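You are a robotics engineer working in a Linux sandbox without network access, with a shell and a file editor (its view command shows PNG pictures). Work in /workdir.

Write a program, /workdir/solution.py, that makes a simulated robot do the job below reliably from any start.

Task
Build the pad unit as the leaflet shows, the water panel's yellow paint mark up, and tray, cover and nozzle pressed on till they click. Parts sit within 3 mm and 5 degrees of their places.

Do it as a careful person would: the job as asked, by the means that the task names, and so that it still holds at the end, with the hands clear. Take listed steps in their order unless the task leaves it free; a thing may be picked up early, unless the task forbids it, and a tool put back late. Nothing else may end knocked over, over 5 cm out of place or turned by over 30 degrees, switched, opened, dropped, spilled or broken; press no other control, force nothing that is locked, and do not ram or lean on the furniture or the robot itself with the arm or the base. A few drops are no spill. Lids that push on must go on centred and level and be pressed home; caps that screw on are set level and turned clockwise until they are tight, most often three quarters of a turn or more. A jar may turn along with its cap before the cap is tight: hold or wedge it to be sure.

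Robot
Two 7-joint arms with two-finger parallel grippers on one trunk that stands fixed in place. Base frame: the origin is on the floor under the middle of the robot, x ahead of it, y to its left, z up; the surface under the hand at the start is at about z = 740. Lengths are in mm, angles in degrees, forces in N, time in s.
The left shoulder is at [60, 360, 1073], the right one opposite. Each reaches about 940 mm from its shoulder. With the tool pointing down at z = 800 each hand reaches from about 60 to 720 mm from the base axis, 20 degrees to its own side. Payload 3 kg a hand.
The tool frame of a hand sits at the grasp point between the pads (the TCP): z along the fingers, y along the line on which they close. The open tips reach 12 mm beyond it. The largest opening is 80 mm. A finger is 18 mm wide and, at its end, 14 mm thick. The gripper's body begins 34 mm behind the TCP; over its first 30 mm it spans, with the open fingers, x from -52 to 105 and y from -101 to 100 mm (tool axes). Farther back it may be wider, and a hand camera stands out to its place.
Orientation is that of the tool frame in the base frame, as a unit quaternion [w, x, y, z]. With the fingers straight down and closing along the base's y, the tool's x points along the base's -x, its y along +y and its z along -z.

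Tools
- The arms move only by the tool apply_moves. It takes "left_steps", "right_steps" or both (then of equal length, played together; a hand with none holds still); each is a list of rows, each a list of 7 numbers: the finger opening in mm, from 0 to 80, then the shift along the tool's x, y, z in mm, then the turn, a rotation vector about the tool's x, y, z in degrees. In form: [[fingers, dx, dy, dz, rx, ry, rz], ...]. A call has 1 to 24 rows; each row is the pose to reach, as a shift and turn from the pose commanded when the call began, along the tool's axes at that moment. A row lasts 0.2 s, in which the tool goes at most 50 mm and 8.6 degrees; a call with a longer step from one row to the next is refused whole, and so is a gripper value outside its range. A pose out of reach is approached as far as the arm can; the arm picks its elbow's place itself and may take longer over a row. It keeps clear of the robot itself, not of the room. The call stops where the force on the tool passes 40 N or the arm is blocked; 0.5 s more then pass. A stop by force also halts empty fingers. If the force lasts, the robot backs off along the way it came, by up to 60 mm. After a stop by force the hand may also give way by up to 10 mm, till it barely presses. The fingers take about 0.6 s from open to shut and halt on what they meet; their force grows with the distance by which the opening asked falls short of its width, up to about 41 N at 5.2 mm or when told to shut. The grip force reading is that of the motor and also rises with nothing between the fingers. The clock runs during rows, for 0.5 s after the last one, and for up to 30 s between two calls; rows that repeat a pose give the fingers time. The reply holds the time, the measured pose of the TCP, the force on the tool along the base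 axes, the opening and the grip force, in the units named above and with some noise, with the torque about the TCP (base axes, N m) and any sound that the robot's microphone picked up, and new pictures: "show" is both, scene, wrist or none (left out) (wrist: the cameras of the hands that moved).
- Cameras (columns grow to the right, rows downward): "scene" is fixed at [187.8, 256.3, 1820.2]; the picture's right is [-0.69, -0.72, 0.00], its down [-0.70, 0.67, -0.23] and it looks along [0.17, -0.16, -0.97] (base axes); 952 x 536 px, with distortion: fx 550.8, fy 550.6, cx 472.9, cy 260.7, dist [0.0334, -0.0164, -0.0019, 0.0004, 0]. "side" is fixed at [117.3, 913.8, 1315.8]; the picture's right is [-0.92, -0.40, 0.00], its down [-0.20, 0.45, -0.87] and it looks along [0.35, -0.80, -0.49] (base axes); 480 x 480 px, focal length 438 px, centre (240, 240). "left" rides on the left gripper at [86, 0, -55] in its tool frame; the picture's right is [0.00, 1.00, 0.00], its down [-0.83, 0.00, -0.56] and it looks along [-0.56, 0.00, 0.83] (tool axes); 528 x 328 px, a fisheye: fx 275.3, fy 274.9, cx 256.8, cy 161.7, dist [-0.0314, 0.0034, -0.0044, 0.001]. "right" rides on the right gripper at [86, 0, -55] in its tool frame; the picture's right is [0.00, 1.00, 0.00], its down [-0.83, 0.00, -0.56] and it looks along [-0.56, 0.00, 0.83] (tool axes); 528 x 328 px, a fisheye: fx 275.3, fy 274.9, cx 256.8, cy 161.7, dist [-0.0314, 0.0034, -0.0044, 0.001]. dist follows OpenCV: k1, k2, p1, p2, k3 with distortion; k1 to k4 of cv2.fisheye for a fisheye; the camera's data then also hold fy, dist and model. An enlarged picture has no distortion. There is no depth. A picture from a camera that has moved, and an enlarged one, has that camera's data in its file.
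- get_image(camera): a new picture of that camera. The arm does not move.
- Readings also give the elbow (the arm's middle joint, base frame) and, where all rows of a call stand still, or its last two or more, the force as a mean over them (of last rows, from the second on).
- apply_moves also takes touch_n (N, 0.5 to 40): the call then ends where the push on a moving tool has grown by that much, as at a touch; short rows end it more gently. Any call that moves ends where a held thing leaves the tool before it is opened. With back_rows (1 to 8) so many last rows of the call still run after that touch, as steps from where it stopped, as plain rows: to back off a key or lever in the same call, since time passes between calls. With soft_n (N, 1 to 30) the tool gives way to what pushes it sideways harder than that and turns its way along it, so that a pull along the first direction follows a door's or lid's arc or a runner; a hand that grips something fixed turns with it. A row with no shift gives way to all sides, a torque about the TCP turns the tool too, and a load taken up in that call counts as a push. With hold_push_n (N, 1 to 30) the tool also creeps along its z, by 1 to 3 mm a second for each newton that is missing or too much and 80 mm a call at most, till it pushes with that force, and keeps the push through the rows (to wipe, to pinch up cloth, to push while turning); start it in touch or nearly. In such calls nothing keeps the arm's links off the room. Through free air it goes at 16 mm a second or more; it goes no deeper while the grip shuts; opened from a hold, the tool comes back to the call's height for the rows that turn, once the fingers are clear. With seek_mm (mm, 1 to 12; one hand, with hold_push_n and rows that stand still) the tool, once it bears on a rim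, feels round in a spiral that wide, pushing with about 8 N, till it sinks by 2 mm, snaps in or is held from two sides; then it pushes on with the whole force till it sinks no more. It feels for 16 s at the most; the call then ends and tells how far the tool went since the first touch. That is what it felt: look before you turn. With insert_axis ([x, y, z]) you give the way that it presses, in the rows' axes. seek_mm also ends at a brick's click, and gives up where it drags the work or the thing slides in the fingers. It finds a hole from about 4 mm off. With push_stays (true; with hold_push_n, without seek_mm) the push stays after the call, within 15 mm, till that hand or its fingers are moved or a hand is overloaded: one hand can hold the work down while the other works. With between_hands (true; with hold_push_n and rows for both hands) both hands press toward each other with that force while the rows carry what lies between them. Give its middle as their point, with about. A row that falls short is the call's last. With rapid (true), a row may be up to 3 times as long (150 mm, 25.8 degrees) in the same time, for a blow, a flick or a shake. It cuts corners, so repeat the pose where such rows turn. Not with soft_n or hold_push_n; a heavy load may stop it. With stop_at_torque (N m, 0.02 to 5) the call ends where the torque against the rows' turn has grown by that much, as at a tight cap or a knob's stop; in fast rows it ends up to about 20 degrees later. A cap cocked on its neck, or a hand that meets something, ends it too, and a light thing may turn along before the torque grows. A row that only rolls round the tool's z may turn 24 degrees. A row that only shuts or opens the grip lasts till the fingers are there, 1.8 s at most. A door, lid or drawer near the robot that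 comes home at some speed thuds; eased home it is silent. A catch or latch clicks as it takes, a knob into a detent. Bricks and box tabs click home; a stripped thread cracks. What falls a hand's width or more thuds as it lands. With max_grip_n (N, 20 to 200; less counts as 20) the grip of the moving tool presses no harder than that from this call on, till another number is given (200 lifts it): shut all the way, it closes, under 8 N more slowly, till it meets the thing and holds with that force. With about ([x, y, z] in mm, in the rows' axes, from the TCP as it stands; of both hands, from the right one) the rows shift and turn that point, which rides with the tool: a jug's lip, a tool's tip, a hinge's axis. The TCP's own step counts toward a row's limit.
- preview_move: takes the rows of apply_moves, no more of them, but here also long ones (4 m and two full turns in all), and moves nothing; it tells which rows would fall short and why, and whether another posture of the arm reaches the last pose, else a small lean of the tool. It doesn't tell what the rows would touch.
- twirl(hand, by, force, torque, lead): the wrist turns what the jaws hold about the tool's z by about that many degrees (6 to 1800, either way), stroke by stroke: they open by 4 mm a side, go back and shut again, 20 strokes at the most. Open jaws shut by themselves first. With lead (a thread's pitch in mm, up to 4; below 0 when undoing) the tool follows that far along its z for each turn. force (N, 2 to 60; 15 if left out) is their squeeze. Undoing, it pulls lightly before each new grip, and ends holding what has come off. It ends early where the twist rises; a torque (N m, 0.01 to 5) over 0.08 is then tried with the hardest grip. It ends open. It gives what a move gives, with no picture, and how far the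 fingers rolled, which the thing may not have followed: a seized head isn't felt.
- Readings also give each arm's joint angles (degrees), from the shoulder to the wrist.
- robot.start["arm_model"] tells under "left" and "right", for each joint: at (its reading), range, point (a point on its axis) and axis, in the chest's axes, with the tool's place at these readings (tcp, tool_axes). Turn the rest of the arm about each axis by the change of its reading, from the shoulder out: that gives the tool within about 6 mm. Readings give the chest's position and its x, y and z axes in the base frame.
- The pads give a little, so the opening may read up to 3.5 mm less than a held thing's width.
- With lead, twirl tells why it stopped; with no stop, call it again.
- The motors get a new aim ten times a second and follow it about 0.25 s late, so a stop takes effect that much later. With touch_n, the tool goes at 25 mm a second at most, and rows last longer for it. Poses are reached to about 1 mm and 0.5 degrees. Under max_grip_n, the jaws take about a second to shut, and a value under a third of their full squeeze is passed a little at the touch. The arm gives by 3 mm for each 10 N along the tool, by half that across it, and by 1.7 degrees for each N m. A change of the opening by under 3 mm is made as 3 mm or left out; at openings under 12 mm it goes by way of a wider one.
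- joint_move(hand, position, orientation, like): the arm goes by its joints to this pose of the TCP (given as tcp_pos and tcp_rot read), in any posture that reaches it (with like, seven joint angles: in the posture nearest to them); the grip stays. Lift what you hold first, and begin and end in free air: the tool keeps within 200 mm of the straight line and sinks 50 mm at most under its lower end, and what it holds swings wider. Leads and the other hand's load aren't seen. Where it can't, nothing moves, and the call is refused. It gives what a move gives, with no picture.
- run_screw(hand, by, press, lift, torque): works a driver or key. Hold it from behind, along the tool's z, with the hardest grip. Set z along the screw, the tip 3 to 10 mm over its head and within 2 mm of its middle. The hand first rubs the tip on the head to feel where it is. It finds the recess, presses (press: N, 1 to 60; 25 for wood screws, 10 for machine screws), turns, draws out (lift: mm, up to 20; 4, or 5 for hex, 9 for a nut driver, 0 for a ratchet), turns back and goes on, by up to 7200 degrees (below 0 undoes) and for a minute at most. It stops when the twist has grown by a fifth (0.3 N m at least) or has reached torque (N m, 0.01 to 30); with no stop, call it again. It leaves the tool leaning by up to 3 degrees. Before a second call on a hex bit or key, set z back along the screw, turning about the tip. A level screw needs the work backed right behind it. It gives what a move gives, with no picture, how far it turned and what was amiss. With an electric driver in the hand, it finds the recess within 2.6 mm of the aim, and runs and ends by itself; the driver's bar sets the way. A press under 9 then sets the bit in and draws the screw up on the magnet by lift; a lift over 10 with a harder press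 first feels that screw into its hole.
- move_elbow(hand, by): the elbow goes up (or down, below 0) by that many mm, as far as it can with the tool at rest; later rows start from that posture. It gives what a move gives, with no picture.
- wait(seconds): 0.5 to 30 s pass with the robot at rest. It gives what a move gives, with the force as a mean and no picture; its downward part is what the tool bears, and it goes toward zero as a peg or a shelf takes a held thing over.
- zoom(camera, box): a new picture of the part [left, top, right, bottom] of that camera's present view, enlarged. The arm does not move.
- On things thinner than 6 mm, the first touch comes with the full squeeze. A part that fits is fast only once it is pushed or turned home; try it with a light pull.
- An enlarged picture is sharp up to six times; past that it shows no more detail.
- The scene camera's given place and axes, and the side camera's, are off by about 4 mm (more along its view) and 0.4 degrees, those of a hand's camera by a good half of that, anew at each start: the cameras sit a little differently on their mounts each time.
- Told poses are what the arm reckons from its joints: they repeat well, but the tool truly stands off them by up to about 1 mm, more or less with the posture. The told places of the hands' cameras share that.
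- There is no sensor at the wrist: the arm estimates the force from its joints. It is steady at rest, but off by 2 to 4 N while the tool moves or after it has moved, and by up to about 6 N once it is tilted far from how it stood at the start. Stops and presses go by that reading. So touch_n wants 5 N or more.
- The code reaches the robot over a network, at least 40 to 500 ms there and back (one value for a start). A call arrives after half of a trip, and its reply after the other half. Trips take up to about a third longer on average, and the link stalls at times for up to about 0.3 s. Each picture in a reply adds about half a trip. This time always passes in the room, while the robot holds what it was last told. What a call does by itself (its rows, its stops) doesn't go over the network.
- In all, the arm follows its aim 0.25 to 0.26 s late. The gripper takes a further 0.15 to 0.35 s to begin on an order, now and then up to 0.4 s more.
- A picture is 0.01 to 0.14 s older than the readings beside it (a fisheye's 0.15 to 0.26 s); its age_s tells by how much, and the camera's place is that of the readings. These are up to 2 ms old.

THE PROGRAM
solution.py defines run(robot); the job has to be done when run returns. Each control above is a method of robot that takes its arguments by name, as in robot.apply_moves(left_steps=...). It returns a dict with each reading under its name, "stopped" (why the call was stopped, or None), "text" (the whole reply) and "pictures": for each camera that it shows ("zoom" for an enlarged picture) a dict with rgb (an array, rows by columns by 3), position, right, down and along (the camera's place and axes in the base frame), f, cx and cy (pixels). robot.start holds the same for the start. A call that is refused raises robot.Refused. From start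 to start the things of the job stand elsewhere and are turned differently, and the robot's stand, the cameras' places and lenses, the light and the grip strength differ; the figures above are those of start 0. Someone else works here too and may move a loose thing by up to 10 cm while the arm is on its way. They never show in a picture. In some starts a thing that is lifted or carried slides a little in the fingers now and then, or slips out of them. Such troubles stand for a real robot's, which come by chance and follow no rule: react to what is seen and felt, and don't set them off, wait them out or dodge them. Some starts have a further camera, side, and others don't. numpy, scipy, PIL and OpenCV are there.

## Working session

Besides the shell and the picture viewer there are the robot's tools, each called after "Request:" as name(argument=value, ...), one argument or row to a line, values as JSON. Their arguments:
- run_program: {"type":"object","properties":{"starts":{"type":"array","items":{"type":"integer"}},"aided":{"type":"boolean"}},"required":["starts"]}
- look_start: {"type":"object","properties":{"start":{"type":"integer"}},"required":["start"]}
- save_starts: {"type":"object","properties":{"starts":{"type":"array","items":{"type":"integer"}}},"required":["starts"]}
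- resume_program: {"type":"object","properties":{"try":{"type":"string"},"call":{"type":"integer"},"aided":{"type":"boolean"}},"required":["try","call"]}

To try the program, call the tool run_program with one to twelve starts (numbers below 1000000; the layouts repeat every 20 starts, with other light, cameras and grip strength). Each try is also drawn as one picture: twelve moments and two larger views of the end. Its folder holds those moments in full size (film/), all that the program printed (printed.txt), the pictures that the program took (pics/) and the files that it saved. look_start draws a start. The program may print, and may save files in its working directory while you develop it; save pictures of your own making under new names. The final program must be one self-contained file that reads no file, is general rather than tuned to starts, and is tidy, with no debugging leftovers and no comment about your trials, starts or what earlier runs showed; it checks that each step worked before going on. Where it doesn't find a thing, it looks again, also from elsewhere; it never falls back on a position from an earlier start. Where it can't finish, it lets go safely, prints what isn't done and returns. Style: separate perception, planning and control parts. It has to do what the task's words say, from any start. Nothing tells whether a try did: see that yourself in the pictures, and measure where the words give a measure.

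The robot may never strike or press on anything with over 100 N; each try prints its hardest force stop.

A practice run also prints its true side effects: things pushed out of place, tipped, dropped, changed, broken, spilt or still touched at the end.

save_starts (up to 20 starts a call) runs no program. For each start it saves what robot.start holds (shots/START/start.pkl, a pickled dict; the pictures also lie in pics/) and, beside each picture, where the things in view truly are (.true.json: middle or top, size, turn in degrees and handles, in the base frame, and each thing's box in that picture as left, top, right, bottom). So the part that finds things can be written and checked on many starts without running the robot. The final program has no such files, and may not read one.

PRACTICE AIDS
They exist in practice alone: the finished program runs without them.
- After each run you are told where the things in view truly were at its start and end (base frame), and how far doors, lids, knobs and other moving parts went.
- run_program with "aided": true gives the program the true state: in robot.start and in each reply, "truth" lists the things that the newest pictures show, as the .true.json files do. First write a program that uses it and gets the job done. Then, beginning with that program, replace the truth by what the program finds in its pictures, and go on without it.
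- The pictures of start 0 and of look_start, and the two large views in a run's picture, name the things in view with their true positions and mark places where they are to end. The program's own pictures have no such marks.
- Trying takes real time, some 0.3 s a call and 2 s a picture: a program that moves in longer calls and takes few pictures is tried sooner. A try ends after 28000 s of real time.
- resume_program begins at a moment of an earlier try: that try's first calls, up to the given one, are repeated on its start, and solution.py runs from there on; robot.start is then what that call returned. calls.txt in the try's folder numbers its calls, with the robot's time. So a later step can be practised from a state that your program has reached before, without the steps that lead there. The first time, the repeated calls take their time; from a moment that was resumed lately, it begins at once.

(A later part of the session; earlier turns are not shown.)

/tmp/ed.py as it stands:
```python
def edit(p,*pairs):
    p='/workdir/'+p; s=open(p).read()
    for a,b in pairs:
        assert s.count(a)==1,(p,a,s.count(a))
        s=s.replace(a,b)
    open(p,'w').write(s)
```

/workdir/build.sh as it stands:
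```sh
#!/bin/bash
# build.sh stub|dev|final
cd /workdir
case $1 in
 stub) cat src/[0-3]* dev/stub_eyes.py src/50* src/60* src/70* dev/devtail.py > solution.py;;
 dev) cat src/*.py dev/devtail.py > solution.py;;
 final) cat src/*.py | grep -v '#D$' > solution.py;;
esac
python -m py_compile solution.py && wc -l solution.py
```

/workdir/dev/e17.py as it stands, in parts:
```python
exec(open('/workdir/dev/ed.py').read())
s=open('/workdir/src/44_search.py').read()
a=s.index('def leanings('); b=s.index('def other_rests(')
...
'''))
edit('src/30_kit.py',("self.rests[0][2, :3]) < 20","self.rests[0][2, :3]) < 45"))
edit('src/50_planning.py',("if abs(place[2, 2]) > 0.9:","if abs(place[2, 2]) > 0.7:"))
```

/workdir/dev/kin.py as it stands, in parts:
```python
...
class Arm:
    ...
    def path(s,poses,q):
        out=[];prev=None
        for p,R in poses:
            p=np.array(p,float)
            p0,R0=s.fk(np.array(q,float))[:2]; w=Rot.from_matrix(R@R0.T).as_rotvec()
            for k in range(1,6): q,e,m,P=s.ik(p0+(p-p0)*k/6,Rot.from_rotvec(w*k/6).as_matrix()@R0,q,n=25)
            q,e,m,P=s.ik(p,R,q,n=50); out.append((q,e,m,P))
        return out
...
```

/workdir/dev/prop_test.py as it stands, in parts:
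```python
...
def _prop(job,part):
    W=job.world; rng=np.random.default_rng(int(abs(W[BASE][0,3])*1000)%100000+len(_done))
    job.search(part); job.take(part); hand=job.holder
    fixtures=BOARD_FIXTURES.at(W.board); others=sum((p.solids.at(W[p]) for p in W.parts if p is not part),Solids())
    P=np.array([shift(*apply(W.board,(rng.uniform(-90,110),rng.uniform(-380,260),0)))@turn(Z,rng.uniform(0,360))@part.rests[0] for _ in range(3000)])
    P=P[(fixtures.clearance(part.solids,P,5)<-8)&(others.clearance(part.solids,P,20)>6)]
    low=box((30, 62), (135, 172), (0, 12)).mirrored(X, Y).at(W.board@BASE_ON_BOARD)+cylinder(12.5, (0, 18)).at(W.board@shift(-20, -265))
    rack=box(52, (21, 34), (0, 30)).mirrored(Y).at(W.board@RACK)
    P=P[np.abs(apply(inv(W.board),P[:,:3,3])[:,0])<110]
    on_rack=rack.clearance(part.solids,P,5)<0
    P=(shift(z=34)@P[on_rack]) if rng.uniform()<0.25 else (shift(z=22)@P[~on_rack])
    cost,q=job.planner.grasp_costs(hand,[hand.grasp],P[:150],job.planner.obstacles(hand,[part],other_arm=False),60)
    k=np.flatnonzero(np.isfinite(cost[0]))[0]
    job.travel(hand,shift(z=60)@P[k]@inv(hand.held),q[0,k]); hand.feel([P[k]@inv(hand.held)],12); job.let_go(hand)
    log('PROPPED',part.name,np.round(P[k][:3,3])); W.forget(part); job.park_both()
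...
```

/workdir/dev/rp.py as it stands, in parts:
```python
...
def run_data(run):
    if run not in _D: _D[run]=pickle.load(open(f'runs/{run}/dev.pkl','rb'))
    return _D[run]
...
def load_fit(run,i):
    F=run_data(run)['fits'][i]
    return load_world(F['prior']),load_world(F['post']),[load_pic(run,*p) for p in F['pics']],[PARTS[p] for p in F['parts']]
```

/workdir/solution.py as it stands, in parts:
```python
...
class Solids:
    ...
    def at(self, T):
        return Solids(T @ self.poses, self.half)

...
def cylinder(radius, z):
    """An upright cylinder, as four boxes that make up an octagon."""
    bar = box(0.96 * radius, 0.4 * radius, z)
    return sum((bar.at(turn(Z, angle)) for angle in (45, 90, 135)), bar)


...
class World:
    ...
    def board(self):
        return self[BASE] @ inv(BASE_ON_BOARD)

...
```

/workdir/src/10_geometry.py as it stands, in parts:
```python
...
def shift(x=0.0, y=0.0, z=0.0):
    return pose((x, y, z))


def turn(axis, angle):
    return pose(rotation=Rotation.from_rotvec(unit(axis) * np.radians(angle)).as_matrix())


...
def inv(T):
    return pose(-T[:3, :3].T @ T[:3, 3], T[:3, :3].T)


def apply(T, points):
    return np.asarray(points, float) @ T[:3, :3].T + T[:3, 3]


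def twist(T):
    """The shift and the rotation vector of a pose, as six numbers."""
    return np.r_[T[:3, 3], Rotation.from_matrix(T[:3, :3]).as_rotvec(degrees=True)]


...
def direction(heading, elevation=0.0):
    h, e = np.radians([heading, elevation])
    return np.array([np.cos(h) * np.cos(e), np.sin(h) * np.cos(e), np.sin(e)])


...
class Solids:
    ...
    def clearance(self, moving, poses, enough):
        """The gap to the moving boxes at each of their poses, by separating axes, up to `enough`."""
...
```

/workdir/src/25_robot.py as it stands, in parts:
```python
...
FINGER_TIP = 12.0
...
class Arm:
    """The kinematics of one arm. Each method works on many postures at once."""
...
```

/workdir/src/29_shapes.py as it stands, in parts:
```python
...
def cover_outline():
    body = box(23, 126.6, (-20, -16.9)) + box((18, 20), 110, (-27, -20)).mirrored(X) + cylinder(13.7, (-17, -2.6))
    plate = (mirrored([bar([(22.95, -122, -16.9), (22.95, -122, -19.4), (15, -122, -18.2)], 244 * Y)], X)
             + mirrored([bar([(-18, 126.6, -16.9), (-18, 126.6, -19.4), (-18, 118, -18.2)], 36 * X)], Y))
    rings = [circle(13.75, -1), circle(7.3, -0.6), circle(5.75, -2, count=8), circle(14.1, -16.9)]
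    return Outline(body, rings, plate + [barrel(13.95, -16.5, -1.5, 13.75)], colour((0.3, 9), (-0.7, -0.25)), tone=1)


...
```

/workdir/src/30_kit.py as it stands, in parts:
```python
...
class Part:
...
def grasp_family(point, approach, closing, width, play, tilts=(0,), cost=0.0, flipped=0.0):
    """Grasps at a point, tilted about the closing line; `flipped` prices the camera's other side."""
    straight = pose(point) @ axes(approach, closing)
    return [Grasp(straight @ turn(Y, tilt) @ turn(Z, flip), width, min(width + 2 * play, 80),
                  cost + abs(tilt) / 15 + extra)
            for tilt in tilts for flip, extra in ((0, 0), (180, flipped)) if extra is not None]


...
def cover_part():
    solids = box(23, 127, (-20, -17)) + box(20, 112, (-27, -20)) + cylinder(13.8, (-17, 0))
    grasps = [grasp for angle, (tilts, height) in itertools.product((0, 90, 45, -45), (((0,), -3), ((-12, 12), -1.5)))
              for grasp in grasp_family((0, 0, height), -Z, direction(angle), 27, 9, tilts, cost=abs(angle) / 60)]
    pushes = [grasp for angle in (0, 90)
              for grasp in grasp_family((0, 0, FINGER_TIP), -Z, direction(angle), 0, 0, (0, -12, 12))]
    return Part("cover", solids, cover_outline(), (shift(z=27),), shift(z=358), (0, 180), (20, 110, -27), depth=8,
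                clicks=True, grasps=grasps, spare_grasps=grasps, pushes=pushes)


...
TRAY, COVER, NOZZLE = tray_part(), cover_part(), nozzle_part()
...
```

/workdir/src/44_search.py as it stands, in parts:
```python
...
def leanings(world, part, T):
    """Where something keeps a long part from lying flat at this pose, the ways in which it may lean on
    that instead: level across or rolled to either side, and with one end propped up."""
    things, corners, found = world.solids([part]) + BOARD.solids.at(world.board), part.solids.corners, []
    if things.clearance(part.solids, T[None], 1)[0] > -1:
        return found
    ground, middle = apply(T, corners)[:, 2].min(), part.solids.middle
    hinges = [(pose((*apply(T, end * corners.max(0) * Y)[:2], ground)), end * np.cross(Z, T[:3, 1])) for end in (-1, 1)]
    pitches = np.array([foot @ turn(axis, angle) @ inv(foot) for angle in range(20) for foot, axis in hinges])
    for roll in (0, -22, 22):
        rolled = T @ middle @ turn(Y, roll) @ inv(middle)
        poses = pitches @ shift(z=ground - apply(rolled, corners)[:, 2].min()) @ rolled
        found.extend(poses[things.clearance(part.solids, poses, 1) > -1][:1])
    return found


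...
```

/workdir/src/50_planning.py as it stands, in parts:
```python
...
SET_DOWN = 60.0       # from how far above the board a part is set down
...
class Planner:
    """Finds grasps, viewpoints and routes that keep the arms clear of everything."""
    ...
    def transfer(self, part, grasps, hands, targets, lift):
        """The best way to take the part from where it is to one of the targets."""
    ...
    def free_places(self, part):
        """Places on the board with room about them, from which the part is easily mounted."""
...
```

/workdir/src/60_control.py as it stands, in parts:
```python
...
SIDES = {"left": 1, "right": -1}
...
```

```bash
cd /workdir && for s in 1 2 3 4 5 7 8 10; do echo == $s; awk '/PROPPED/{n=0} /PROPPED/,/grip|TROUBLE/' runs/060_start$s/log.txt | grep "PROPPED\|identify\|plan \|upright\|slide\|aside\|grip\|TROUBLE" | cut -c1-120 | awk '{k=$0} /identify/{ if ($7+0<0.6) next} {print}' | head -16; done
```

```text
== 1
== 2
302   368 PROPPED tray [ 543. -364.  824.]
308   371 #73 identify s tray 0.80 d19.4/5.0 T-B[  2.2  -4.9 -10.5] y-170.0 t23
308   371 #74 identify s tray 0.82 d19.4/5.0 T-B[  2.3  -5.  -10.8] y-170.0 t23
308   371 plan tray ('right', '5.5', array([   0.,  -12.,    1.,  127., -127.,    0.]), 80, array([-11.,  11.,  -0., 133
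311   378 plan tray ('right', '9.6', array([   0.,  -12.,    1.,  127., -127.,    0.]), 80, array([-12.,  11.,  -0., 134
320   390 grip right tray 70.2 35.9 [ 1.5 -0.8  0.6]
390   486 PROPPED cover [ 570. -322.  801.]
399   496 #95 identify s cover 0.79 d8.9/10.1 T-B[ 0.4 -2.2 -3.6] y0.0 t33
400   496 #96 identify s cover 0.70 d6.5/5.8 T-B[-120.1    4.5    8.5] y0.0 t33
400   496 #97 identify s cover 0.65 d4.8/6.2 T-B[-117.8    1.5    1. ] y0.0 t33
400   496 #98 identify s cover 0.68 d7.8/22.7 T-B[-115.4   -0.6   -6.4] y0.0 t33
400   496 #99 identify s cover 0.66 d7.5/20.8 T-B[-116.6   -0.1   -2. ] y0.0 t33
400   496 plan cover None
400   496 aside cover None
400   496 slide cover None
400   496 TROUBLE there is no room to grasp the cover
== 3
317   439 PROPPED tray [ 467. -255.  837.]
324   443 #80 identify s tray 0.69 d19.1/6.5 T-B[  1.2  -5.6 -10.5] y171.0 t3
330   443 #121 identify s tray 0.70 d17.9/11.2 T-B[ -2.1  -6.9 -24. ] y171.0 t3
330   443 #125 identify s tray 0.63 d17.2/30.8 T-B[ -2.1  -6.2 -18.7] y171.0 t3
330   443 #126 identify s tray 0.71 d16.3/30.8 T-B[  4.   -5.8 -20.6] y171.0 t3
331   443 #134 identify s tray 0.75 d16.5/16.1 T-B[ -1.5  -8.7 -30.7] y171.0 t3
332   443 upright tray ('left', '3.4', array([ 35.,   0.,  13.,   0., -75.,   0.]), 44, array([ 53.,  28.,   0., 109.,  
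348   471 upright tray None
348   471 slide tray None
348   471 TROUBLE there is no room to grasp the tray
520   763 PROPPED cover [ 510. -178.  801.]
529   774 #501 identify s cover 0.65 d7.7/4.1 T-B[  0.3  -3.7 -11.3] y1.0 t33
529   774 #502 identify s cover 0.61 d16.5/22.5 T-B[ -0.4  -7.5 -22.8] y1.0 t33
529   774 #503 identify s cover 0.70 d11.6/10.6 T-B[ 0.8 -2.9 -4.7] y1.0 t33
530   774 plan cover None
530   774 aside cover None
== 4
307   400 PROPPED tray [ 419. -296.  824.]
316   410 #76 identify s tray 0.61 d9.1/8.8 T-B[-5.1 -5.4 -0.4] y157.0 t23
316   410 #78 identify s tray 0.82 d4.6/2.9 T-B[ 0.5 -2.7 -5.7] y157.0 t23
316   410 #79 identify s tray 0.78 d4.6/3.0 T-B[ 0.6 -2.7 -5.8] y157.0 t23
316   410 #81 identify s tray 0.61 d11.8/35.8 T-B[2.5 0.1 3.7] y157.0 t23
316   410 plan tray ('right', '6.1', array([   0.,  -12.,    1.,  127., -127.,    0.]), 80, array([ 23.,   1.,   0., 146
327   430 grip right tray 70.2 30.6 [0.8 2.  0.2]
403   538 PROPPED cover [ 433. -356.  801.]
410   544 #98 identify s cover 0.84 d6.1/11.0 T-B[ 1.2 -1.7 -2.2] y-167.0 t33
410   544 plan cover ('right', '11.2', array([  0.,   0.,  -3., 180.,   0.,   0.]), 45, array([-16.,   7.,  -0., 147.,  
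410   544 aside cover ('right', '8.5', array([  0.,   0.,  -3., 180.,   0.,   0.]), 45, array([-16.,   7.,  -0., 147.,  
421   564 grip right cover 27.4 30.9 [-1.3 -0.6  0. ]
== 5
303   367 PROPPED tray [ 433. -211.  824.]
312   376 #73 identify s tray 0.78 d8.3/5.0 T-B[-1.6 -3.3 -4.5] y162.0 t23
312   376 #74 identify s tray 0.66 d8.3/5.0 T-B[-1.7 -3.4 -5. ] y162.0 t23
315   376 #83 identify s tray 0.62 d10.7/4.8 T-B[ -1.4 -11.6  -7.6] y162.0 t23
315   376 #87 identify s tray 0.65 d18.3/5.2 T-B[  1.  -11.6 -26. ] y162.0 t23
315   376 #88 identify s tray 0.62 d15.8/4.6 T-B[  1.7 -10.8 -23.6] y162.0 t23
318   376 #103 identify s tray 0.67 d11.2/22.7 T-B[ -4.7 -11.6 -14.4] y162.0 t23
318   376 #104 identify s tray 0.62 d8.8/3.8 T-B[ -2.8   0.4 -12.1] y162.0 t23
318   376 #106 identify s tray 0.69 d5.9/9.5 T-B[ -5.2 -11.3  -5.6] y162.0 t23
318   376 #107 identify s tray 0.66 d10.6/4.1 T-B[ -5.6 -12.5 -22. ] y162.0 t23
318   376 #108 identify s tray 0.69 d21.3/28.5 T-B[-14.6  -8.3 -20.9] y162.0 t23
319   376 #115 identify s tray 0.65 d6.0/4.5 T-B[ 4.5  1.7 -8.1] y162.0 t23
319   376 #116 identify s tray 0.65 d5.6/4.2 T-B[ 4.9  1.4 -9.2] y162.0 t23
320   376 plan tray ('right', '5.5', array([   0.,  -12.,    1.,  127., -127.,    0.]), 80, array([ 31.,   4.,   0., 142
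326   394 #121 identify r tray 0.60 d3.5/0.2 T-B[-2.  -5.5  6.5] y162.0 t23
327   394 #129 identify r tray 0.65 d13.0/0.3 T-B[  2.4 -15.    3.3] y162.0 t23
== 7
302   409 PROPPED tray [ 448. -169.  824.]
311   418 #69 identify s tray 0.66 d6.5/0.9 T-B[-1.8 -1.9  9.5] y-54.0 t5
311   418 #71 identify s tray 0.82 d7.4/3.6 T-B[ 0.6 -0.9 -4.9] y-54.0 t5
311   418 #72 identify s tray 0.77 d7.8/3.7 T-B[ 0.7 -1.  -5.3] y-54.0 t5
311   418 #75 identify s tray 0.64 d20.1/10.1 T-B[  4.6  -0.5 -14.4] y-54.0 t5
311   418 #76 identify s tray 0.64 d21.3/10.1 T-B[  5.   -0.8 -15.7] y-54.0 t5
311   418 plan tray ('left', '4.2', array([  0.,  12.,   1., 127., 127.,   0.]), 80, array([ 53.,  30.,   0., 106.,  -0.
318   428 #80 identify l tray 0.62 d1.4/3.4 T-B[ 0.4  0.4 -0.4] y-54.0 t5
318   428 #81 identify l tray 0.79 d1.4/3.8 T-B[ 0.5  0.4 -0.4] y-54.0 t5
318   428 #83 identify l tray 0.78 d8.0/18.2 T-B[ 0.3  0.3 -0.5] y-54.0 t5
321   428 #104 identify l tray 0.66 d13.2/1.6 T-B[-10.3  -4.2  -7.5] y-54.0 t5
321   428 #105 identify l tray 0.60 d17.8/1.8 T-B[ -1.5 -15.2  -9.2] y-54.0 t5
321   428 #107 identify l tray 0.69 d11.6/1.6 T-B[ -2.1   6.8 -19.1] y-54.0 t5
324   428 #128 identify l tray 0.73 d23.9/7.3 T-B[ 13.1 -11.8 -18.6] y-54.0 t5
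324   428 #129 identify l tray 0.67 d20.5/7.0 T-B[ -7.6  16.8 -19.8] y-54.0 t5
324   428 #132 identify l tray 0.68 d10.4/2.9 T-B[ 0.4 -4.9 -7.2] y-54.0 t5
== 8
392   514 PROPPED tray [ 465. -321.  824.]
408   524 #106 identify s tray 0.65 d21.2/7.3 T-B[ -3.3   5.9 -25.8] y22.0 t23
408   524 #107 identify s tray 0.61 d22.0/7.4 T-B[ -4.4   5.2 -23.5] y22.0 t23
409   524 #118 identify s tray 0.65 d7.3/11.6 T-B[  0.4   9.6 -22.3] y22.0 t23
410   524 upright tray ('left', '3.7', array([-33.,   0.,  16., 127.,   0., 127.]), 44, array([60., 36.,  0., 99., -8., 
417   546 #125 identify l tray 0.86 d21.5/24.3 T-B[ 2.3 -1.5  0.5] y22.0 t23
417   546 #129 identify l tray 0.82 d19.8/8.0 T-B[ 2.3 -1.1  0.5] y22.0 t23
417   546 #130 identify l tray 0.82 d19.8/8.0 T-B[ 2.4 -1.1  0.5] y22.0 t23
417   546 plan tray ('right', '13.5', array([   0.,   12.,    1.,  121., -121.,   13.]), 80, array([ -8.,  -2.,   0., 15
417   546 aside tray ('right', '4.3', array([ 28., -20.,   1., 127., 127.,   0.]), 23, array([ -2.,   4.,  -0., 143.,  2
431   572 grip right tray 14.6 40.7 [0.9 0.5 1.1]
539   728 PROPPED cover [ 459. -312.  801.]
549   742 #151 identify s cover 0.67 d10.7/29.8 T-B[-1.8 -5.1 -6.3] y11.0 t33
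549   742 #152 identify s cover 0.81 d6.3/10.2 T-B[-0.  -4.  -2.7] y11.0 t33
550   742 plan cover ('right', '8.3', array([  0.,   0.,  -3., 166.,  69.,   0.]), 45, array([ -9.,   8.,  -0., 145.,  4
560   761 grip right cover 26.9 41.1 [1.2 1.6 1.7]
== 10
292   363 PROPPED tray [520. 149. 824.]
300   370 #69 identify s tray 0.63 d5.5/0.9 T-B[ 1.4 -6.6  6.4] y-158.0 t18
303   370 #77 identify s tray 0.63 d13.8/8.6 T-B[ -1.6  -7.8 -16.9] y-158.0 t18
303   370 #81 identify s tray 0.65 d10.8/17.9 T-B[-0.1 -6.7 -9.8] y-158.0 t18
306   370 #88 identify s tray 0.60 d3.4/0.4 T-B[  5.4 -10.9   3.1] y-158.0 t18
306   370 #89 identify s tray 0.66 d6.6/19.5 T-B[ 0.6 -8.3 -3.7] y-158.0 t18
306   370 #90 identify s tray 0.70 d6.2/19.6 T-B[ 0.7 -8.4 -3.2] y-158.0 t18
306   370 #91 identify s tray 0.62 d4.7/2.5 T-B[ 0.9 -7.7  2.5] y-158.0 t18
306   370 #92 identify s tray 0.64 d4.7/2.5 T-B[ 0.8 -7.8  2.5] y-158.0 t18
306   370 #93 identify s tray 0.65 d11.3/12.8 T-B[ 0.6 -8.  -1. ] y-158.0 t18
306   370 #94 identify s tray 0.66 d10.5/7.7 T-B[-1.2 -1.  -8.4] y-158.0 t18
308   370 plan tray ('right', '4.2', array([   0.,  -12.,    1.,  127., -127.,    0.]), 80, array([49., 36.,  0., 96., -
314   389 #100 identify r tray 0.62 d12.0/0.4 T-B[  1.2 -18.4   5. ] y-158.0 t18
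314   389 #101 identify r tray 0.62 d12.0/0.4 T-B[  1.2 -18.4   5.1] y-158.0 t18
314   389 #104 identify r tray 0.62 d7.9/7.1 T-B[  2.9  -7.8 -20.2] y-158.0 t18
314   389 #107 identify r tray 0.61 d10.0/3.0 T-B[  4.8  -2.  -14.2] y-158.0 t18
```

```bash
cd /workdir && cat > dev/e18.py <<'E'
exec(open('/workdir/dev/ed.py').read())
edit('src/44_search.py',
('''    that instead: level across or rolled to either side, and with one end propped up."""''',
 '''    that instead: level across or rolled to either side, and with one end or both raised as little as can be."""'''),
('''    pitches = np.array([foot @ turn(axis, angle) @ inv(foot) for angle in range(20) for foot, axis in hinges])
    for roll in (0, -22, 22):
        rolled = T @ middle @ turn(Y, roll) @ inv(middle)
        poses = pitches @ shift(z=ground - apply(rolled, corners)[:, 2].min()) @ rolled
        found.extend(poses[things.clearance(part.solids, poses, 1) > -1][:1])
''','''    raises = np.array([move for step in range(20) for move in (
        *(foot @ turn(axis, step) @ inv(foot) for foot, axis in hinges), shift(z=2 * step))])
    for roll in (0, -25, 25):
        rolled = T @ middle @ turn(Y, roll) @ inv(middle)
        poses = raises @ shift(z=ground - apply(rolled, corners)[:, 2].min()) @ rolled
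        found.extend(poses[things.clearance(part.solids, poses, 1) > -1][:1])
'''))
edit('src/30_kit.py',
('''    pushes = [grasp for angle in (0, 90)
              for grasp in grasp_family((0, 0, FINGER_TIP), -Z, direction(angle), 0, 0, (0, -12, 12))]
    return Part("cover", solids, cover_outline(), (shift(z=27),), shift(z=358), (0, 180), (20, 110, -27), depth=8,
                clicks=True, grasps=grasps, spare_grasps=grasps, pushes=pushes)
''','''    slanted = [grasp for angle in (90, 60, 120)
               for grasp in grasp_family((0, 0, 0), -Z, direction(angle), 27, 9, (-22, 22, -33, 33))]
    pushes = [grasp for angle in (0, 90)
              for grasp in grasp_family((0, 0, FINGER_TIP), -Z, direction(angle), 0, 0, (0, -12, 12))]
    return Part("cover", solids, cover_outline(), (shift(z=27),), shift(z=358), (0, 180), (20, 110, -27), depth=8,
                clicks=True, grasps=grasps, spare_grasps=grasps + slanted, pushes=pushes)
'''))
E
python dev/e18.py && grep -n "^def direction" -A4 src/10_geometry.py && grep -n "def gripper_solids" -B8 -A22 src/25_robot.py && cat > /tmp/t_plan2.py <<'E'
exec(open('/workdir/dev/rp.py').read())
for f in sorted(glob.glob('src/[45]*.py')):
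    if os.path.basename(f)>='45': exec(compile(open(f).read(),f,'exec'))
class H:
    def __init__(s,name,start): s.name=name; s.side=SIDES[name]; s.arm=Arm(start,name); s.load=None
for run,i in (('060_start2',95),('060_start3',503),('060_start4',98)):
    W=load_fit(run,i)[1]; hands=[H(n,run_data(run)['start']) for n in SIDES]; P=Planner(W,hands)
    t=time.time(); places=P.free_places(COVER); p=P.transfer(COVER,COVER.spare_grasps,hands,places,SET_DOWN)
    print(run,len(places),W[COVER][:3,2],p and (p.hand.name,p.cost,twist(p.grasp.tool)),time.time()-t)
E
export OMP_NUM_THREADS=1; python /tmp/t_plan2.py
```

```text
65:def direction(heading, elevation=0.0):
66-    h, e = np.radians([heading, elevation])
67-    return np.array([np.cos(h) * np.cos(e), np.sin(h) * np.cos(e), np.sin(e)])
68-
69-
7-FINGER_TIP = 12.0
8-GRIPPER_BODY = (box(22, 102, (-150, -34)) + box(33, 40, (-108, -70)) + cylinder(46, (-150, -108))
9-                + box((-53, -30), 17, (-80, -43))
10-                + box((75, 110), 13, (-81, -46)) + box((30, 80), 6, (-112, -66)))
11-ROBOT_STAND = (box((-250, 200), 520, (0, 745)) + box((-250, -80), 80, (0, 2000))
12-               + cylinder(100, (740, 1130)).at(shift(60, 360)).mirrored(Y))
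13-
14-
15:def gripper_solids(opening):
16-    finger = box(9, (0, 14), (-8, FINGER_TIP)) + box(10, (3, 20), (-21, -8)) + box(11, (6, 26), (-34, -21))
17-    return GRIPPER_BODY + finger.at(shift(y=opening / 2)).mirrored(Y)
18-
19-
20-def closing_solids(opening):
21-    """The gripper, with the room that its fingers sweep as they close."""
22-    return gripper_solids(opening) + box(9, opening / 2, (-8, FINGER_TIP))
23-
24-
25-class Arm:
26-    """The kinematics of one arm. Each method works on many postures at once."""
27-
28-    EASY = np.array([0, 0, 0, 115, 0, 70, 0.0])
29-    RADII = np.array([70, 70, 70, 85, 60, 60, 50, 40, 42, 54, 54, 50, 48, 48, 48.0])
30-
31-    def __init__(self, start, name):
32-        model = start["arm_model"][name]
33-        chest = pose(start["chest position"], np.array(start["chest axes"]).T)
34-        self.at = np.array(model["at"])
35-        self.low, self.high = np.array(model["range"]).T
36-        self.points = apply(chest, model["point"])
37-        self.axes = unit(model["axis"]) @ chest[:3, :3].TTraceback (most recent call last):
  File "/tmp/t_plan2.py", line 7, in <module>
    W=load_fit(run,i)[1]; hands=[H(n,run_data(run)['start']) for n in SIDES]; P=Planner(W,hands)
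                                                                      ^^^^^
NameError: name 'SIDES' is not defined
```

```bash
cd /workdir && sed -i "s/for f in sorted(glob.glob('src\/\[45\]\*.py')):/for f in sorted(glob.glob('src\/[456]*.py')):/" /tmp/t_plan2.py && export OMP_NUM_THREADS=1; python /tmp/t_plan2.py
```

```text
060_start2 72 [0.06 0.53 0.85] ('right', np.float64(8.505900222615152), array([  0.,   0.,   0.,   0., 147.,  -0.])) 3.379241466522217
060_start3 74 [0.05 0.53 0.84] ('left', np.float64(7.25418926953191), array([  0.  ,   0.  ,   0.  , 172.59,   0.  ,  51.12])) 3.1077661514282227
060_start4 34 [ 0.12 -0.51  0.85] ('right', np.float64(7.298842610516692), array([   0.  ,    0.  ,    0.  ,  -41.04, -153.16,   -7.98])) 2.2641191482543945
```

```bash
cd /workdir && python - <<'E'
s=open('dev/prop_test.py').read()
s=s.replace("    P=(shift(z=34)@P[on_rack]) if rng.uniform()<0.25 else (shift(z=22)@P[~on_rack])\n",
"""    on_ring=cylinder(12.5, (0, 18)).at(W.board@shift(-20, -265)).clearance(part.solids,P,5)<0
    u=rng.uniform()
    P=np.r_[shift(z=34)@P[on_rack&(u<0.15)],shift(z=22)@P[~on_rack&on_ring&(u<0.4)],shift(z=18)@P[~on_rack&~on_ring],shift(z=22)@P[~on_rack&on_ring]]
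""").replace("P[:150]","P[:300]")
open('dev/prop_test.py','w').write(s)
E
./build.sh dev && cat dev/prop_test.py >> solution.py && python -m py_compile solution.py && echo ok
```

```text
2737 solution.py
ok
```

Request:
run_program(
  starts=[2,3,6,9,11,12,13,15,16,18],
  aided=true,
)

```text
start 2: the program ran to its end; ended at 1023 s after 779 calls; force stops 0; side effects: none; picture: runs/061_start2/film.png
truly, at the start (base frame, mm): drain strainer middle [486.0, -315.0, 764.0], turned 78.0 degrees; short pad frame middle [579.0, 207.0, 780.0], turned -90.0 degrees; small water panel middle [580.0, -430.0, 878.0], turned -37.0 degrees; black water tray middle [448.0, -145.0, 777.0], turned -85.0 degrees; splash cover middle [605.0, 207.0, 765.0], turned 0.0 degrees; feed nozzle middle [565.0, -12.0, 762.0], turned 179.0 degrees; drain base middle [640.0, -115.0, 804.0], turned -90.0 degrees; pad kit board middle [580.0, -70.0, 761.0], turned -90.0 degrees; pad leaflet middle [916.0, 32.0, 873.0], turned -81.0 degrees
truly, at the end (base frame, mm): drain strainer middle [640.0, -115.0, 770.0], turned 136.0 degrees; short pad frame middle [640.0, -116.0, 933.0], turned -90.0 degrees; small water panel middle [640.0, -117.0, 938.0], turned -90.0 degrees; black water tray middle [640.0, -116.0, 1065.0], turned -90.0 degrees; splash cover middle [517.0, -386.0, 775.0], turned 9.0 degrees; feed nozzle middle [565.0, -12.0, 762.0], turned 179.0 degrees
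Trouble: the tray slipped out of the fingers.
Trouble: the cover slipped out of the fingers.
Trouble: the cover was not found.
Trouble: the cover was not found.
Trouble: the cover was not found.
Trouble: the cover was not found.
Trouble: the cover was not found.
Trouble: the cover was not found.
Trouble: the cover was not found.
Trouble: the cover was not found.
Trouble: the cover was not found.
Not mounted: cover, nozzle

start 3: the program ran to its end; ended at 799 s after 536 calls; force stops 0; side effects: none; picture: runs/061_start3/film.png
truly, at the start (base frame, mm): drain strainer middle [491.0, -212.0, 764.0], turned -103.0 degrees; short pad frame middle [529.0, 357.0, 780.0], turned -90.0 degrees; small water panel middle [530.0, -280.0, 878.0], turned -32.0 degrees; black water tray middle [430.0, 35.0, 777.0], turned -90.0 degrees; splash cover middle [555.0, 357.0, 765.0], turned 0.0 degrees; feed nozzle middle [513.0, -92.0, 762.0], turned -69.0 degrees; drain base middle [590.0, 35.0, 804.0], turned -90.0 degrees; pad leaflet middle [861.0, 260.0, 873.0], turned -80.0 degrees; pad kit board middle [530.0, 80.0, 761.0], turned -90.0 degrees; blue work t-shirt middle [758.0, -458.0, 788.0], its own corners (two of the hem, then the upper outer ends) [[749.0, -365.0, 749.0], [777.0, -469.0, 746.0], [628.0, -378.0, 756.0], [817.0, -389.0, 745.0]], the middle of its top edge [725.0, -567.0, 749.0], 12% lying open
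truly, at the end (base frame, mm): drain strainer middle [589.0, 35.0, 770.0], turned -157.0 degrees; short pad frame middle [589.0, 34.0, 933.0], turned -90.0 degrees; small water panel middle [589.0, 35.0, 938.0], turned -90.0 degrees; black water tray middle [589.0, 34.0, 1065.0], turned -90.0 degrees; splash cover middle [589.0, 34.0, 1096.0], turned -90.0 degrees; feed nozzle middle [589.0, 34.0, 1117.0], turned 90.0 degrees
The pad unit is built.

start 6: the program ran to its end; ended at 950 s after 678 calls; force stops 0; side effects: none; picture: runs/061_start6/film.png
truly, at the start (base frame, mm): drain strainer middle [298.0, -209.0, 764.0], turned -23.0 degrees; short pad frame middle [429.0, 357.0, 780.0], turned -90.0 degrees; small water panel middle [430.0, -280.0, 878.0], turned -40.0 degrees; black water tray middle [330.0, 35.0, 777.0], turned -90.0 degrees; splash cover middle [455.0, 357.0, 765.0], turned 0.0 degrees; feed nozzle middle [393.0, -139.0, 762.0], turned 38.0 degrees; drain base middle [490.0, 35.0, 804.0], turned -90.0 degrees; blue work t-shirt middle [658.0, -458.0, 788.0], its own corners (two of the hem, then the upper outer ends) [[649.0, -365.0, 749.0], [677.0, -469.0, 746.0], [528.0, -378.0, 756.0], [717.0, -389.0, 745.0]], the middle of its top edge [625.0, -567.0, 749.0], 12% lying open; pad leaflet middle [725.0, 214.0, 873.0], turned -93.0 degrees; white laundry tote middle [635.0, -466.0, 777.0], turned -180.0 degrees; pad kit board middle [430.0, 80.0, 761.0], turned -90.0 degrees
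truly, at the end (base frame, mm): drain strainer middle [491.0, 35.0, 770.0], turned -15.0 degrees; short pad frame middle [490.0, 35.0, 933.0], turned -90.0 degrees; small water panel middle [491.0, 36.0, 938.0], turned 90.0 degrees; black water tray middle [490.0, 35.0, 1065.0], turned -90.0 degrees; splash cover middle [490.0, 35.0, 1096.0], turned 89.0 degrees; feed nozzle middle [490.0, 35.0, 1117.0], turned 89.0 degrees
Trouble: the panel did not sit well.
The pad unit is built.

start 9: the program ran to its end; ended at 1002 s after 716 calls; force stops 0; side effects: none; picture: runs/061_start9/film.png
truly, at the start (base frame, mm): drain strainer middle [468.0, -330.0, 764.0], turned -101.0 degrees; short pad frame middle [429.0, 207.0, 780.0], turned -90.0 degrees; small water panel middle [430.0, -430.0, 878.0], turned -29.0 degrees; black water tray middle [370.0, -82.0, 777.0], turned 95.0 degrees; splash cover middle [455.0, 207.0, 765.0], turned 0.0 degrees; feed nozzle middle [316.0, -275.0, 762.0], turned 12.0 degrees; drain base middle [490.0, -115.0, 804.0], turned -90.0 degrees; pad leaflet middle [800.0, 21.0, 873.0], turned -101.0 degrees; pad kit board middle [430.0, -70.0, 761.0], turned -90.0 degrees; blue work t-shirt middle [658.0, -608.0, 788.0], its own corners (two of the hem, then the upper outer ends) [[649.0, -515.0, 749.0], [677.0, -618.0, 746.0], [528.0, -527.0, 756.0], [717.0, -539.0, 745.0]], the middle of its top edge [626.0, -717.0, 749.0], 12% lying open; white laundry tote middle [635.0, -616.0, 777.0], turned -180.0 degrees
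truly, at the end (base frame, mm): drain strainer middle [490.0, -115.0, 770.0], turned -59.0 degrees; short pad frame middle [490.0, -116.0, 933.0], turned -90.0 degrees; small water panel middle [490.0, -117.0, 938.0], turned -89.0 degrees; black water tray middle [490.0, -116.0, 1065.0], turned -90.0 degrees; splash cover middle [490.0, -116.0, 1096.0], turned -89.0 degrees; feed nozzle middle [491.0, -116.0, 1117.0], turned 150.0 degrees
Trouble: the panel met something as it went in.
Trouble: the panel did not sit well.
Trouble: the nozzle slipped out of the fingers.
Trouble: the nozzle slipped out of the fingers.
The pad unit is built.

start 11: the program ran to its end; ended at 934 s after 658 calls; force stops 0; side effects: none; picture: runs/061_start11/film.png
truly, at the start (base frame, mm): drain strainer middle [349.0, -269.0, 764.0], turned 159.0 degrees; short pad frame middle [429.0, 307.0, 780.0], turned -90.0 degrees; small water panel middle [430.0, -330.0, 878.0], turned -41.0 degrees; black water tray middle [330.0, -15.0, 777.0], turned -90.0 degrees; splash cover middle [455.0, 307.0, 765.0], turned 0.0 degrees; feed nozzle middle [374.0, -218.0, 762.0], turned 16.0 degrees; pad leaflet middle [781.0, 225.0, 873.0], turned -93.0 degrees; blue work t-shirt middle [658.0, -508.0, 788.0], its own corners (two of the hem, then the upper outer ends) [[649.0, -415.0, 749.0], [677.0, -519.0, 746.0], [528.0, -428.0, 756.0], [717.0, -439.0, 745.0]], the middle of its top edge [625.0, -617.0, 749.0], 12% lying open; white laundry tote middle [635.0, -516.0, 777.0], turned -180.0 degrees; drain base middle [490.0, -15.0, 804.0], turned -90.0 degrees; pad kit board middle [430.0, 30.0, 761.0], turned -90.0 degrees
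truly, at the end (base frame, mm): drain strainer middle [491.0, -14.0, 770.0], turned -135.0 degrees; short pad frame middle [490.0, -13.0, 933.0], turned -90.0 degrees; small water panel middle [490.0, -14.0, 938.0], turned 91.0 degrees; black water tray middle [490.0, -13.0, 1065.0], turned -89.0 degrees; splash cover middle [490.0, -13.0, 1096.0], turned -89.0 degrees; feed nozzle middle [490.0, -13.0, 1117.0], turned 91.0 degrees
Trouble: there is no room to grasp the strainer.
The pad unit is built.

start 12: the program ran to its end; ended at 673 s after 495 calls; force stops 0; side effects: none; picture: runs/061_start12/film.png
truly, at the start (base frame, mm): drain strainer middle [308.0, -264.0, 764.0], turned 61.0 degrees; short pad frame middle [429.0, 257.0, 780.0], turned -90.0 degrees; small water panel middle [430.0, -380.0, 878.0], turned -33.0 degrees; black water tray middle [330.0, -65.0, 777.0], turned -90.0 degrees; splash cover middle [455.0, 257.0, 765.0], turned 0.0 degrees; feed nozzle middle [462.0, -297.0, 762.0], turned 7.0 degrees; blue work t-shirt middle [658.0, -558.0, 788.0], its own corners (two of the hem, then the upper outer ends) [[649.0, -465.0, 749.0], [677.0, -568.0, 746.0], [528.0, -477.0, 756.0], [717.0, -489.0, 745.0]], the middle of its top edge [626.0, -667.0, 749.0], 12% lying open; white laundry tote middle [635.0, -566.0, 777.0], turned -180.0 degrees; drain base middle [490.0, -65.0, 804.0], turned -90.0 degrees; pad leaflet middle [803.0, 135.0, 873.0], turned -96.0 degrees; pad kit board middle [430.0, -20.0, 761.0], turned -90.0 degrees
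truly, at the end (base frame, mm): drain strainer middle [491.0, -66.0, 770.0], turned 108.0 degrees; short pad frame middle [490.0, -67.0, 933.0], turned -90.0 degrees; small water panel middle [489.0, -66.0, 938.0], turned -89.0 degrees; black water tray middle [490.0, -67.0, 1065.0], turned -89.0 degrees; splash cover middle [490.0, -67.0, 1096.0], turned -89.0 degrees; feed nozzle middle [490.0, -67.0, 1117.0], turned 91.0 degrees
Trouble: the fingers met something on the way to a part.
The pad unit is built.

start 13: the program ran to its end; ended at 1059 s after 731 calls; force stops 0; side effects: none; picture: runs/061_start13/film.png
truly, at the start (base frame, mm): drain strainer middle [321.0, -253.0, 764.0], turned 105.0 degrees; short pad frame middle [429.0, 307.0, 780.0], turned -90.0 degrees; small water panel middle [430.0, -330.0, 878.0], turned -36.0 degrees; black water tray middle [326.0, -59.0, 777.0], turned -71.0 degrees; splash cover middle [455.0, 307.0, 765.0], turned 0.0 degrees; feed nozzle middle [460.0, -272.0, 762.0], turned 175.0 degrees; blue work t-shirt middle [658.0, -508.0, 788.0], its own corners (two of the hem, then the upper outer ends) [[649.0, -415.0, 749.0], [677.0, -519.0, 746.0], [528.0, -428.0, 756.0], [717.0, -439.0, 745.0]], the middle of its top edge [625.0, -617.0, 749.0], 12% lying open; white laundry tote middle [635.0, -516.0, 777.0], turned -180.0 degrees; pad leaflet middle [788.0, 200.0, 873.0], turned -79.0 degrees; drain base middle [490.0, -15.0, 804.0], turned -90.0 degrees; pad kit board middle [430.0, 30.0, 761.0], turned -90.0 degrees
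truly, at the end (base frame, mm): drain strainer middle [490.0, -15.0, 770.0], turned 140.0 degrees; short pad frame middle [490.0, -15.0, 933.0], turned -90.0 degrees; small water panel middle [490.0, -14.0, 938.0], turned 90.0 degrees; black water tray middle [490.0, -15.0, 1065.0], turned -90.0 degrees; splash cover middle [344.0, -160.0, 773.0], turned -59.0 degrees; feed nozzle middle [459.0, -268.0, 762.0], turned 172.0 degrees
Trouble: the tray is no longer where it was.
Trouble: the tray is no longer where it was.
Trouble: there is no room to grasp the tray.
Trouble: there is no room to grasp the tray.
Trouble: the tray is no longer where it was.
Trouble: the left hand fell 64 mm and 0 degrees short.
Trouble: no free way for the left hand.
Trouble: the left arm did not get where it was sent.
Trouble: the left arm did not get where it was sent.
Trouble: no free way for the left hand.
Trouble: the left arm did not get where it was sent.
Trouble: no free way for the left hand.
Trouble: the left arm did not get where it was sent.
Trouble: no free way for the left hand.
Trouble: the left arm did not get where it was sent.
Trouble: the left arm did not get where it was sent.
Not mounted: cover, nozzle

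start 15: the program ran to its end; ended at 864 s after 615 calls; force stops 0; side effects: none; picture: runs/061_start15/film.png
truly, at the start (base frame, mm): drain strainer middle [408.0, -252.0, 764.0], turned -25.0 degrees; short pad frame middle [529.0, 257.0, 780.0], turned -90.0 degrees; small water panel middle [530.0, -380.0, 878.0], turned -32.0 degrees; black water tray middle [430.0, -65.0, 777.0], turned -90.0 degrees; splash cover middle [555.0, 257.0, 765.0], turned 0.0 degrees; feed nozzle middle [580.0, -328.0, 762.0], turned -147.0 degrees; drain base middle [590.0, -65.0, 804.0], turned -90.0 degrees; pad kit board middle [530.0, -20.0, 761.0], turned -90.0 degrees; blue work t-shirt middle [758.0, -558.0, 788.0], its own corners (two of the hem, then the upper outer ends) [[749.0, -464.0, 749.0], [777.0, -568.0, 746.0], [628.0, -477.0, 756.0], [817.0, -489.0, 745.0]], the middle of its top edge [726.0, -667.0, 749.0], 12% lying open; white laundry tote middle [735.0, -566.0, 777.0], turned -180.0 degrees; pad leaflet middle [900.0, 159.0, 873.0], turned -84.0 degrees
truly, at the end (base frame, mm): drain strainer middle [589.0, -65.0, 770.0], turned 24.0 degrees; short pad frame middle [590.0, -64.0, 933.0], turned -90.0 degrees; small water panel middle [590.0, -65.0, 938.0], turned -90.0 degrees; black water tray middle [590.0, -64.0, 1065.0], turned -90.0 degrees; splash cover middle [590.0, -64.0, 1096.0], turned 90.0 degrees; feed nozzle middle [590.0, -64.0, 1117.0], turned 90.0 degrees
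Trouble: the tray could not be lined up.
Trouble: the tray could not be lined up.
The pad unit is built.

start 16: the program ran to its end; ended at 788 s after 583 calls; force stops 0; side effects: none; picture: runs/061_start16/film.png
truly, at the start (base frame, mm): drain strainer middle [364.0, -120.0, 764.0], turned 161.0 degrees; short pad frame middle [429.0, 407.0, 780.0], turned -90.0 degrees; small water panel middle [430.0, -230.0, 878.0], turned -32.0 degrees; black water tray middle [330.0, 85.0, 777.0], turned -90.0 degrees; splash cover middle [455.0, 407.0, 765.0], turned 0.0 degrees; feed nozzle middle [457.0, -181.0, 762.0], turned 69.0 degrees; blue work t-shirt middle [658.0, -408.0, 788.0], its own corners (two of the hem, then the upper outer ends) [[649.0, -315.0, 749.0], [677.0, -419.0, 746.0], [528.0, -328.0, 756.0], [717.0, -339.0, 745.0]], the middle of its top edge [625.0, -517.0, 749.0], 12% lying open; white laundry tote middle [635.0, -416.0, 777.0], turned -180.0 degrees; pad leaflet middle [767.0, 297.0, 873.0], turned -99.0 degrees; drain base middle [490.0, 85.0, 804.0], turned -90.0 degrees
truly, at the end (base frame, mm): drain strainer middle [491.0, 85.0, 770.0], turned -165.0 degrees; short pad frame middle [489.0, 87.0, 933.0], turned -90.0 degrees; small water panel middle [489.0, 86.0, 938.0], turned -90.0 degrees; black water tray middle [489.0, 87.0, 1065.0], turned -90.0 degrees; splash cover middle [489.0, 87.0, 1096.0], turned -90.0 degrees; feed nozzle middle [490.0, 86.0, 1117.0], turned 90.0 degrees
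Trouble: the tray slipped out of the fingers.
Trouble: the cover slipped out of the fingers.
Trouble: the cover is no longer where it was.
Trouble: the nozzle has rolled in the fingers.
The pad unit is built.

start 18: the program ran to its end; ended at 628 s after 509 calls; force stops 0; side effects: none; picture: runs/061_start18/film.png
truly, at the start (base frame, mm): drain strainer middle [484.0, -157.0, 764.0], turned -58.0 degrees; short pad frame middle [529.0, 357.0, 780.0], turned -90.0 degrees; small water panel middle [530.0, -280.0, 878.0], turned -31.0 degrees; black water tray middle [430.0, 35.0, 777.0], turned -90.0 degrees; splash cover middle [555.0, 357.0, 765.0], turned 0.0 degrees; feed nozzle middle [494.0, 8.0, 762.0], turned -71.0 degrees; drain base middle [590.0, 35.0, 804.0], turned -90.0 degrees; pad kit board middle [530.0, 80.0, 761.0], turned -90.0 degrees; pad leaflet middle [887.0, 174.0, 873.0], turned -73.0 degrees
truly, at the end (base frame, mm): drain strainer middle [589.0, 36.0, 770.0], turned 1.0 degrees; short pad frame middle [589.0, 37.0, 933.0], turned -90.0 degrees; small water panel middle [588.0, 37.0, 938.0], turned -90.0 degrees; black water tray middle [589.0, 37.0, 1065.0], turned -90.0 degrees; splash cover middle [589.0, 37.0, 1096.0], turned 90.0 degrees; feed nozzle middle [589.0, 36.0, 1117.0], turned 90.0 degrees
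The pad unit is built.
```

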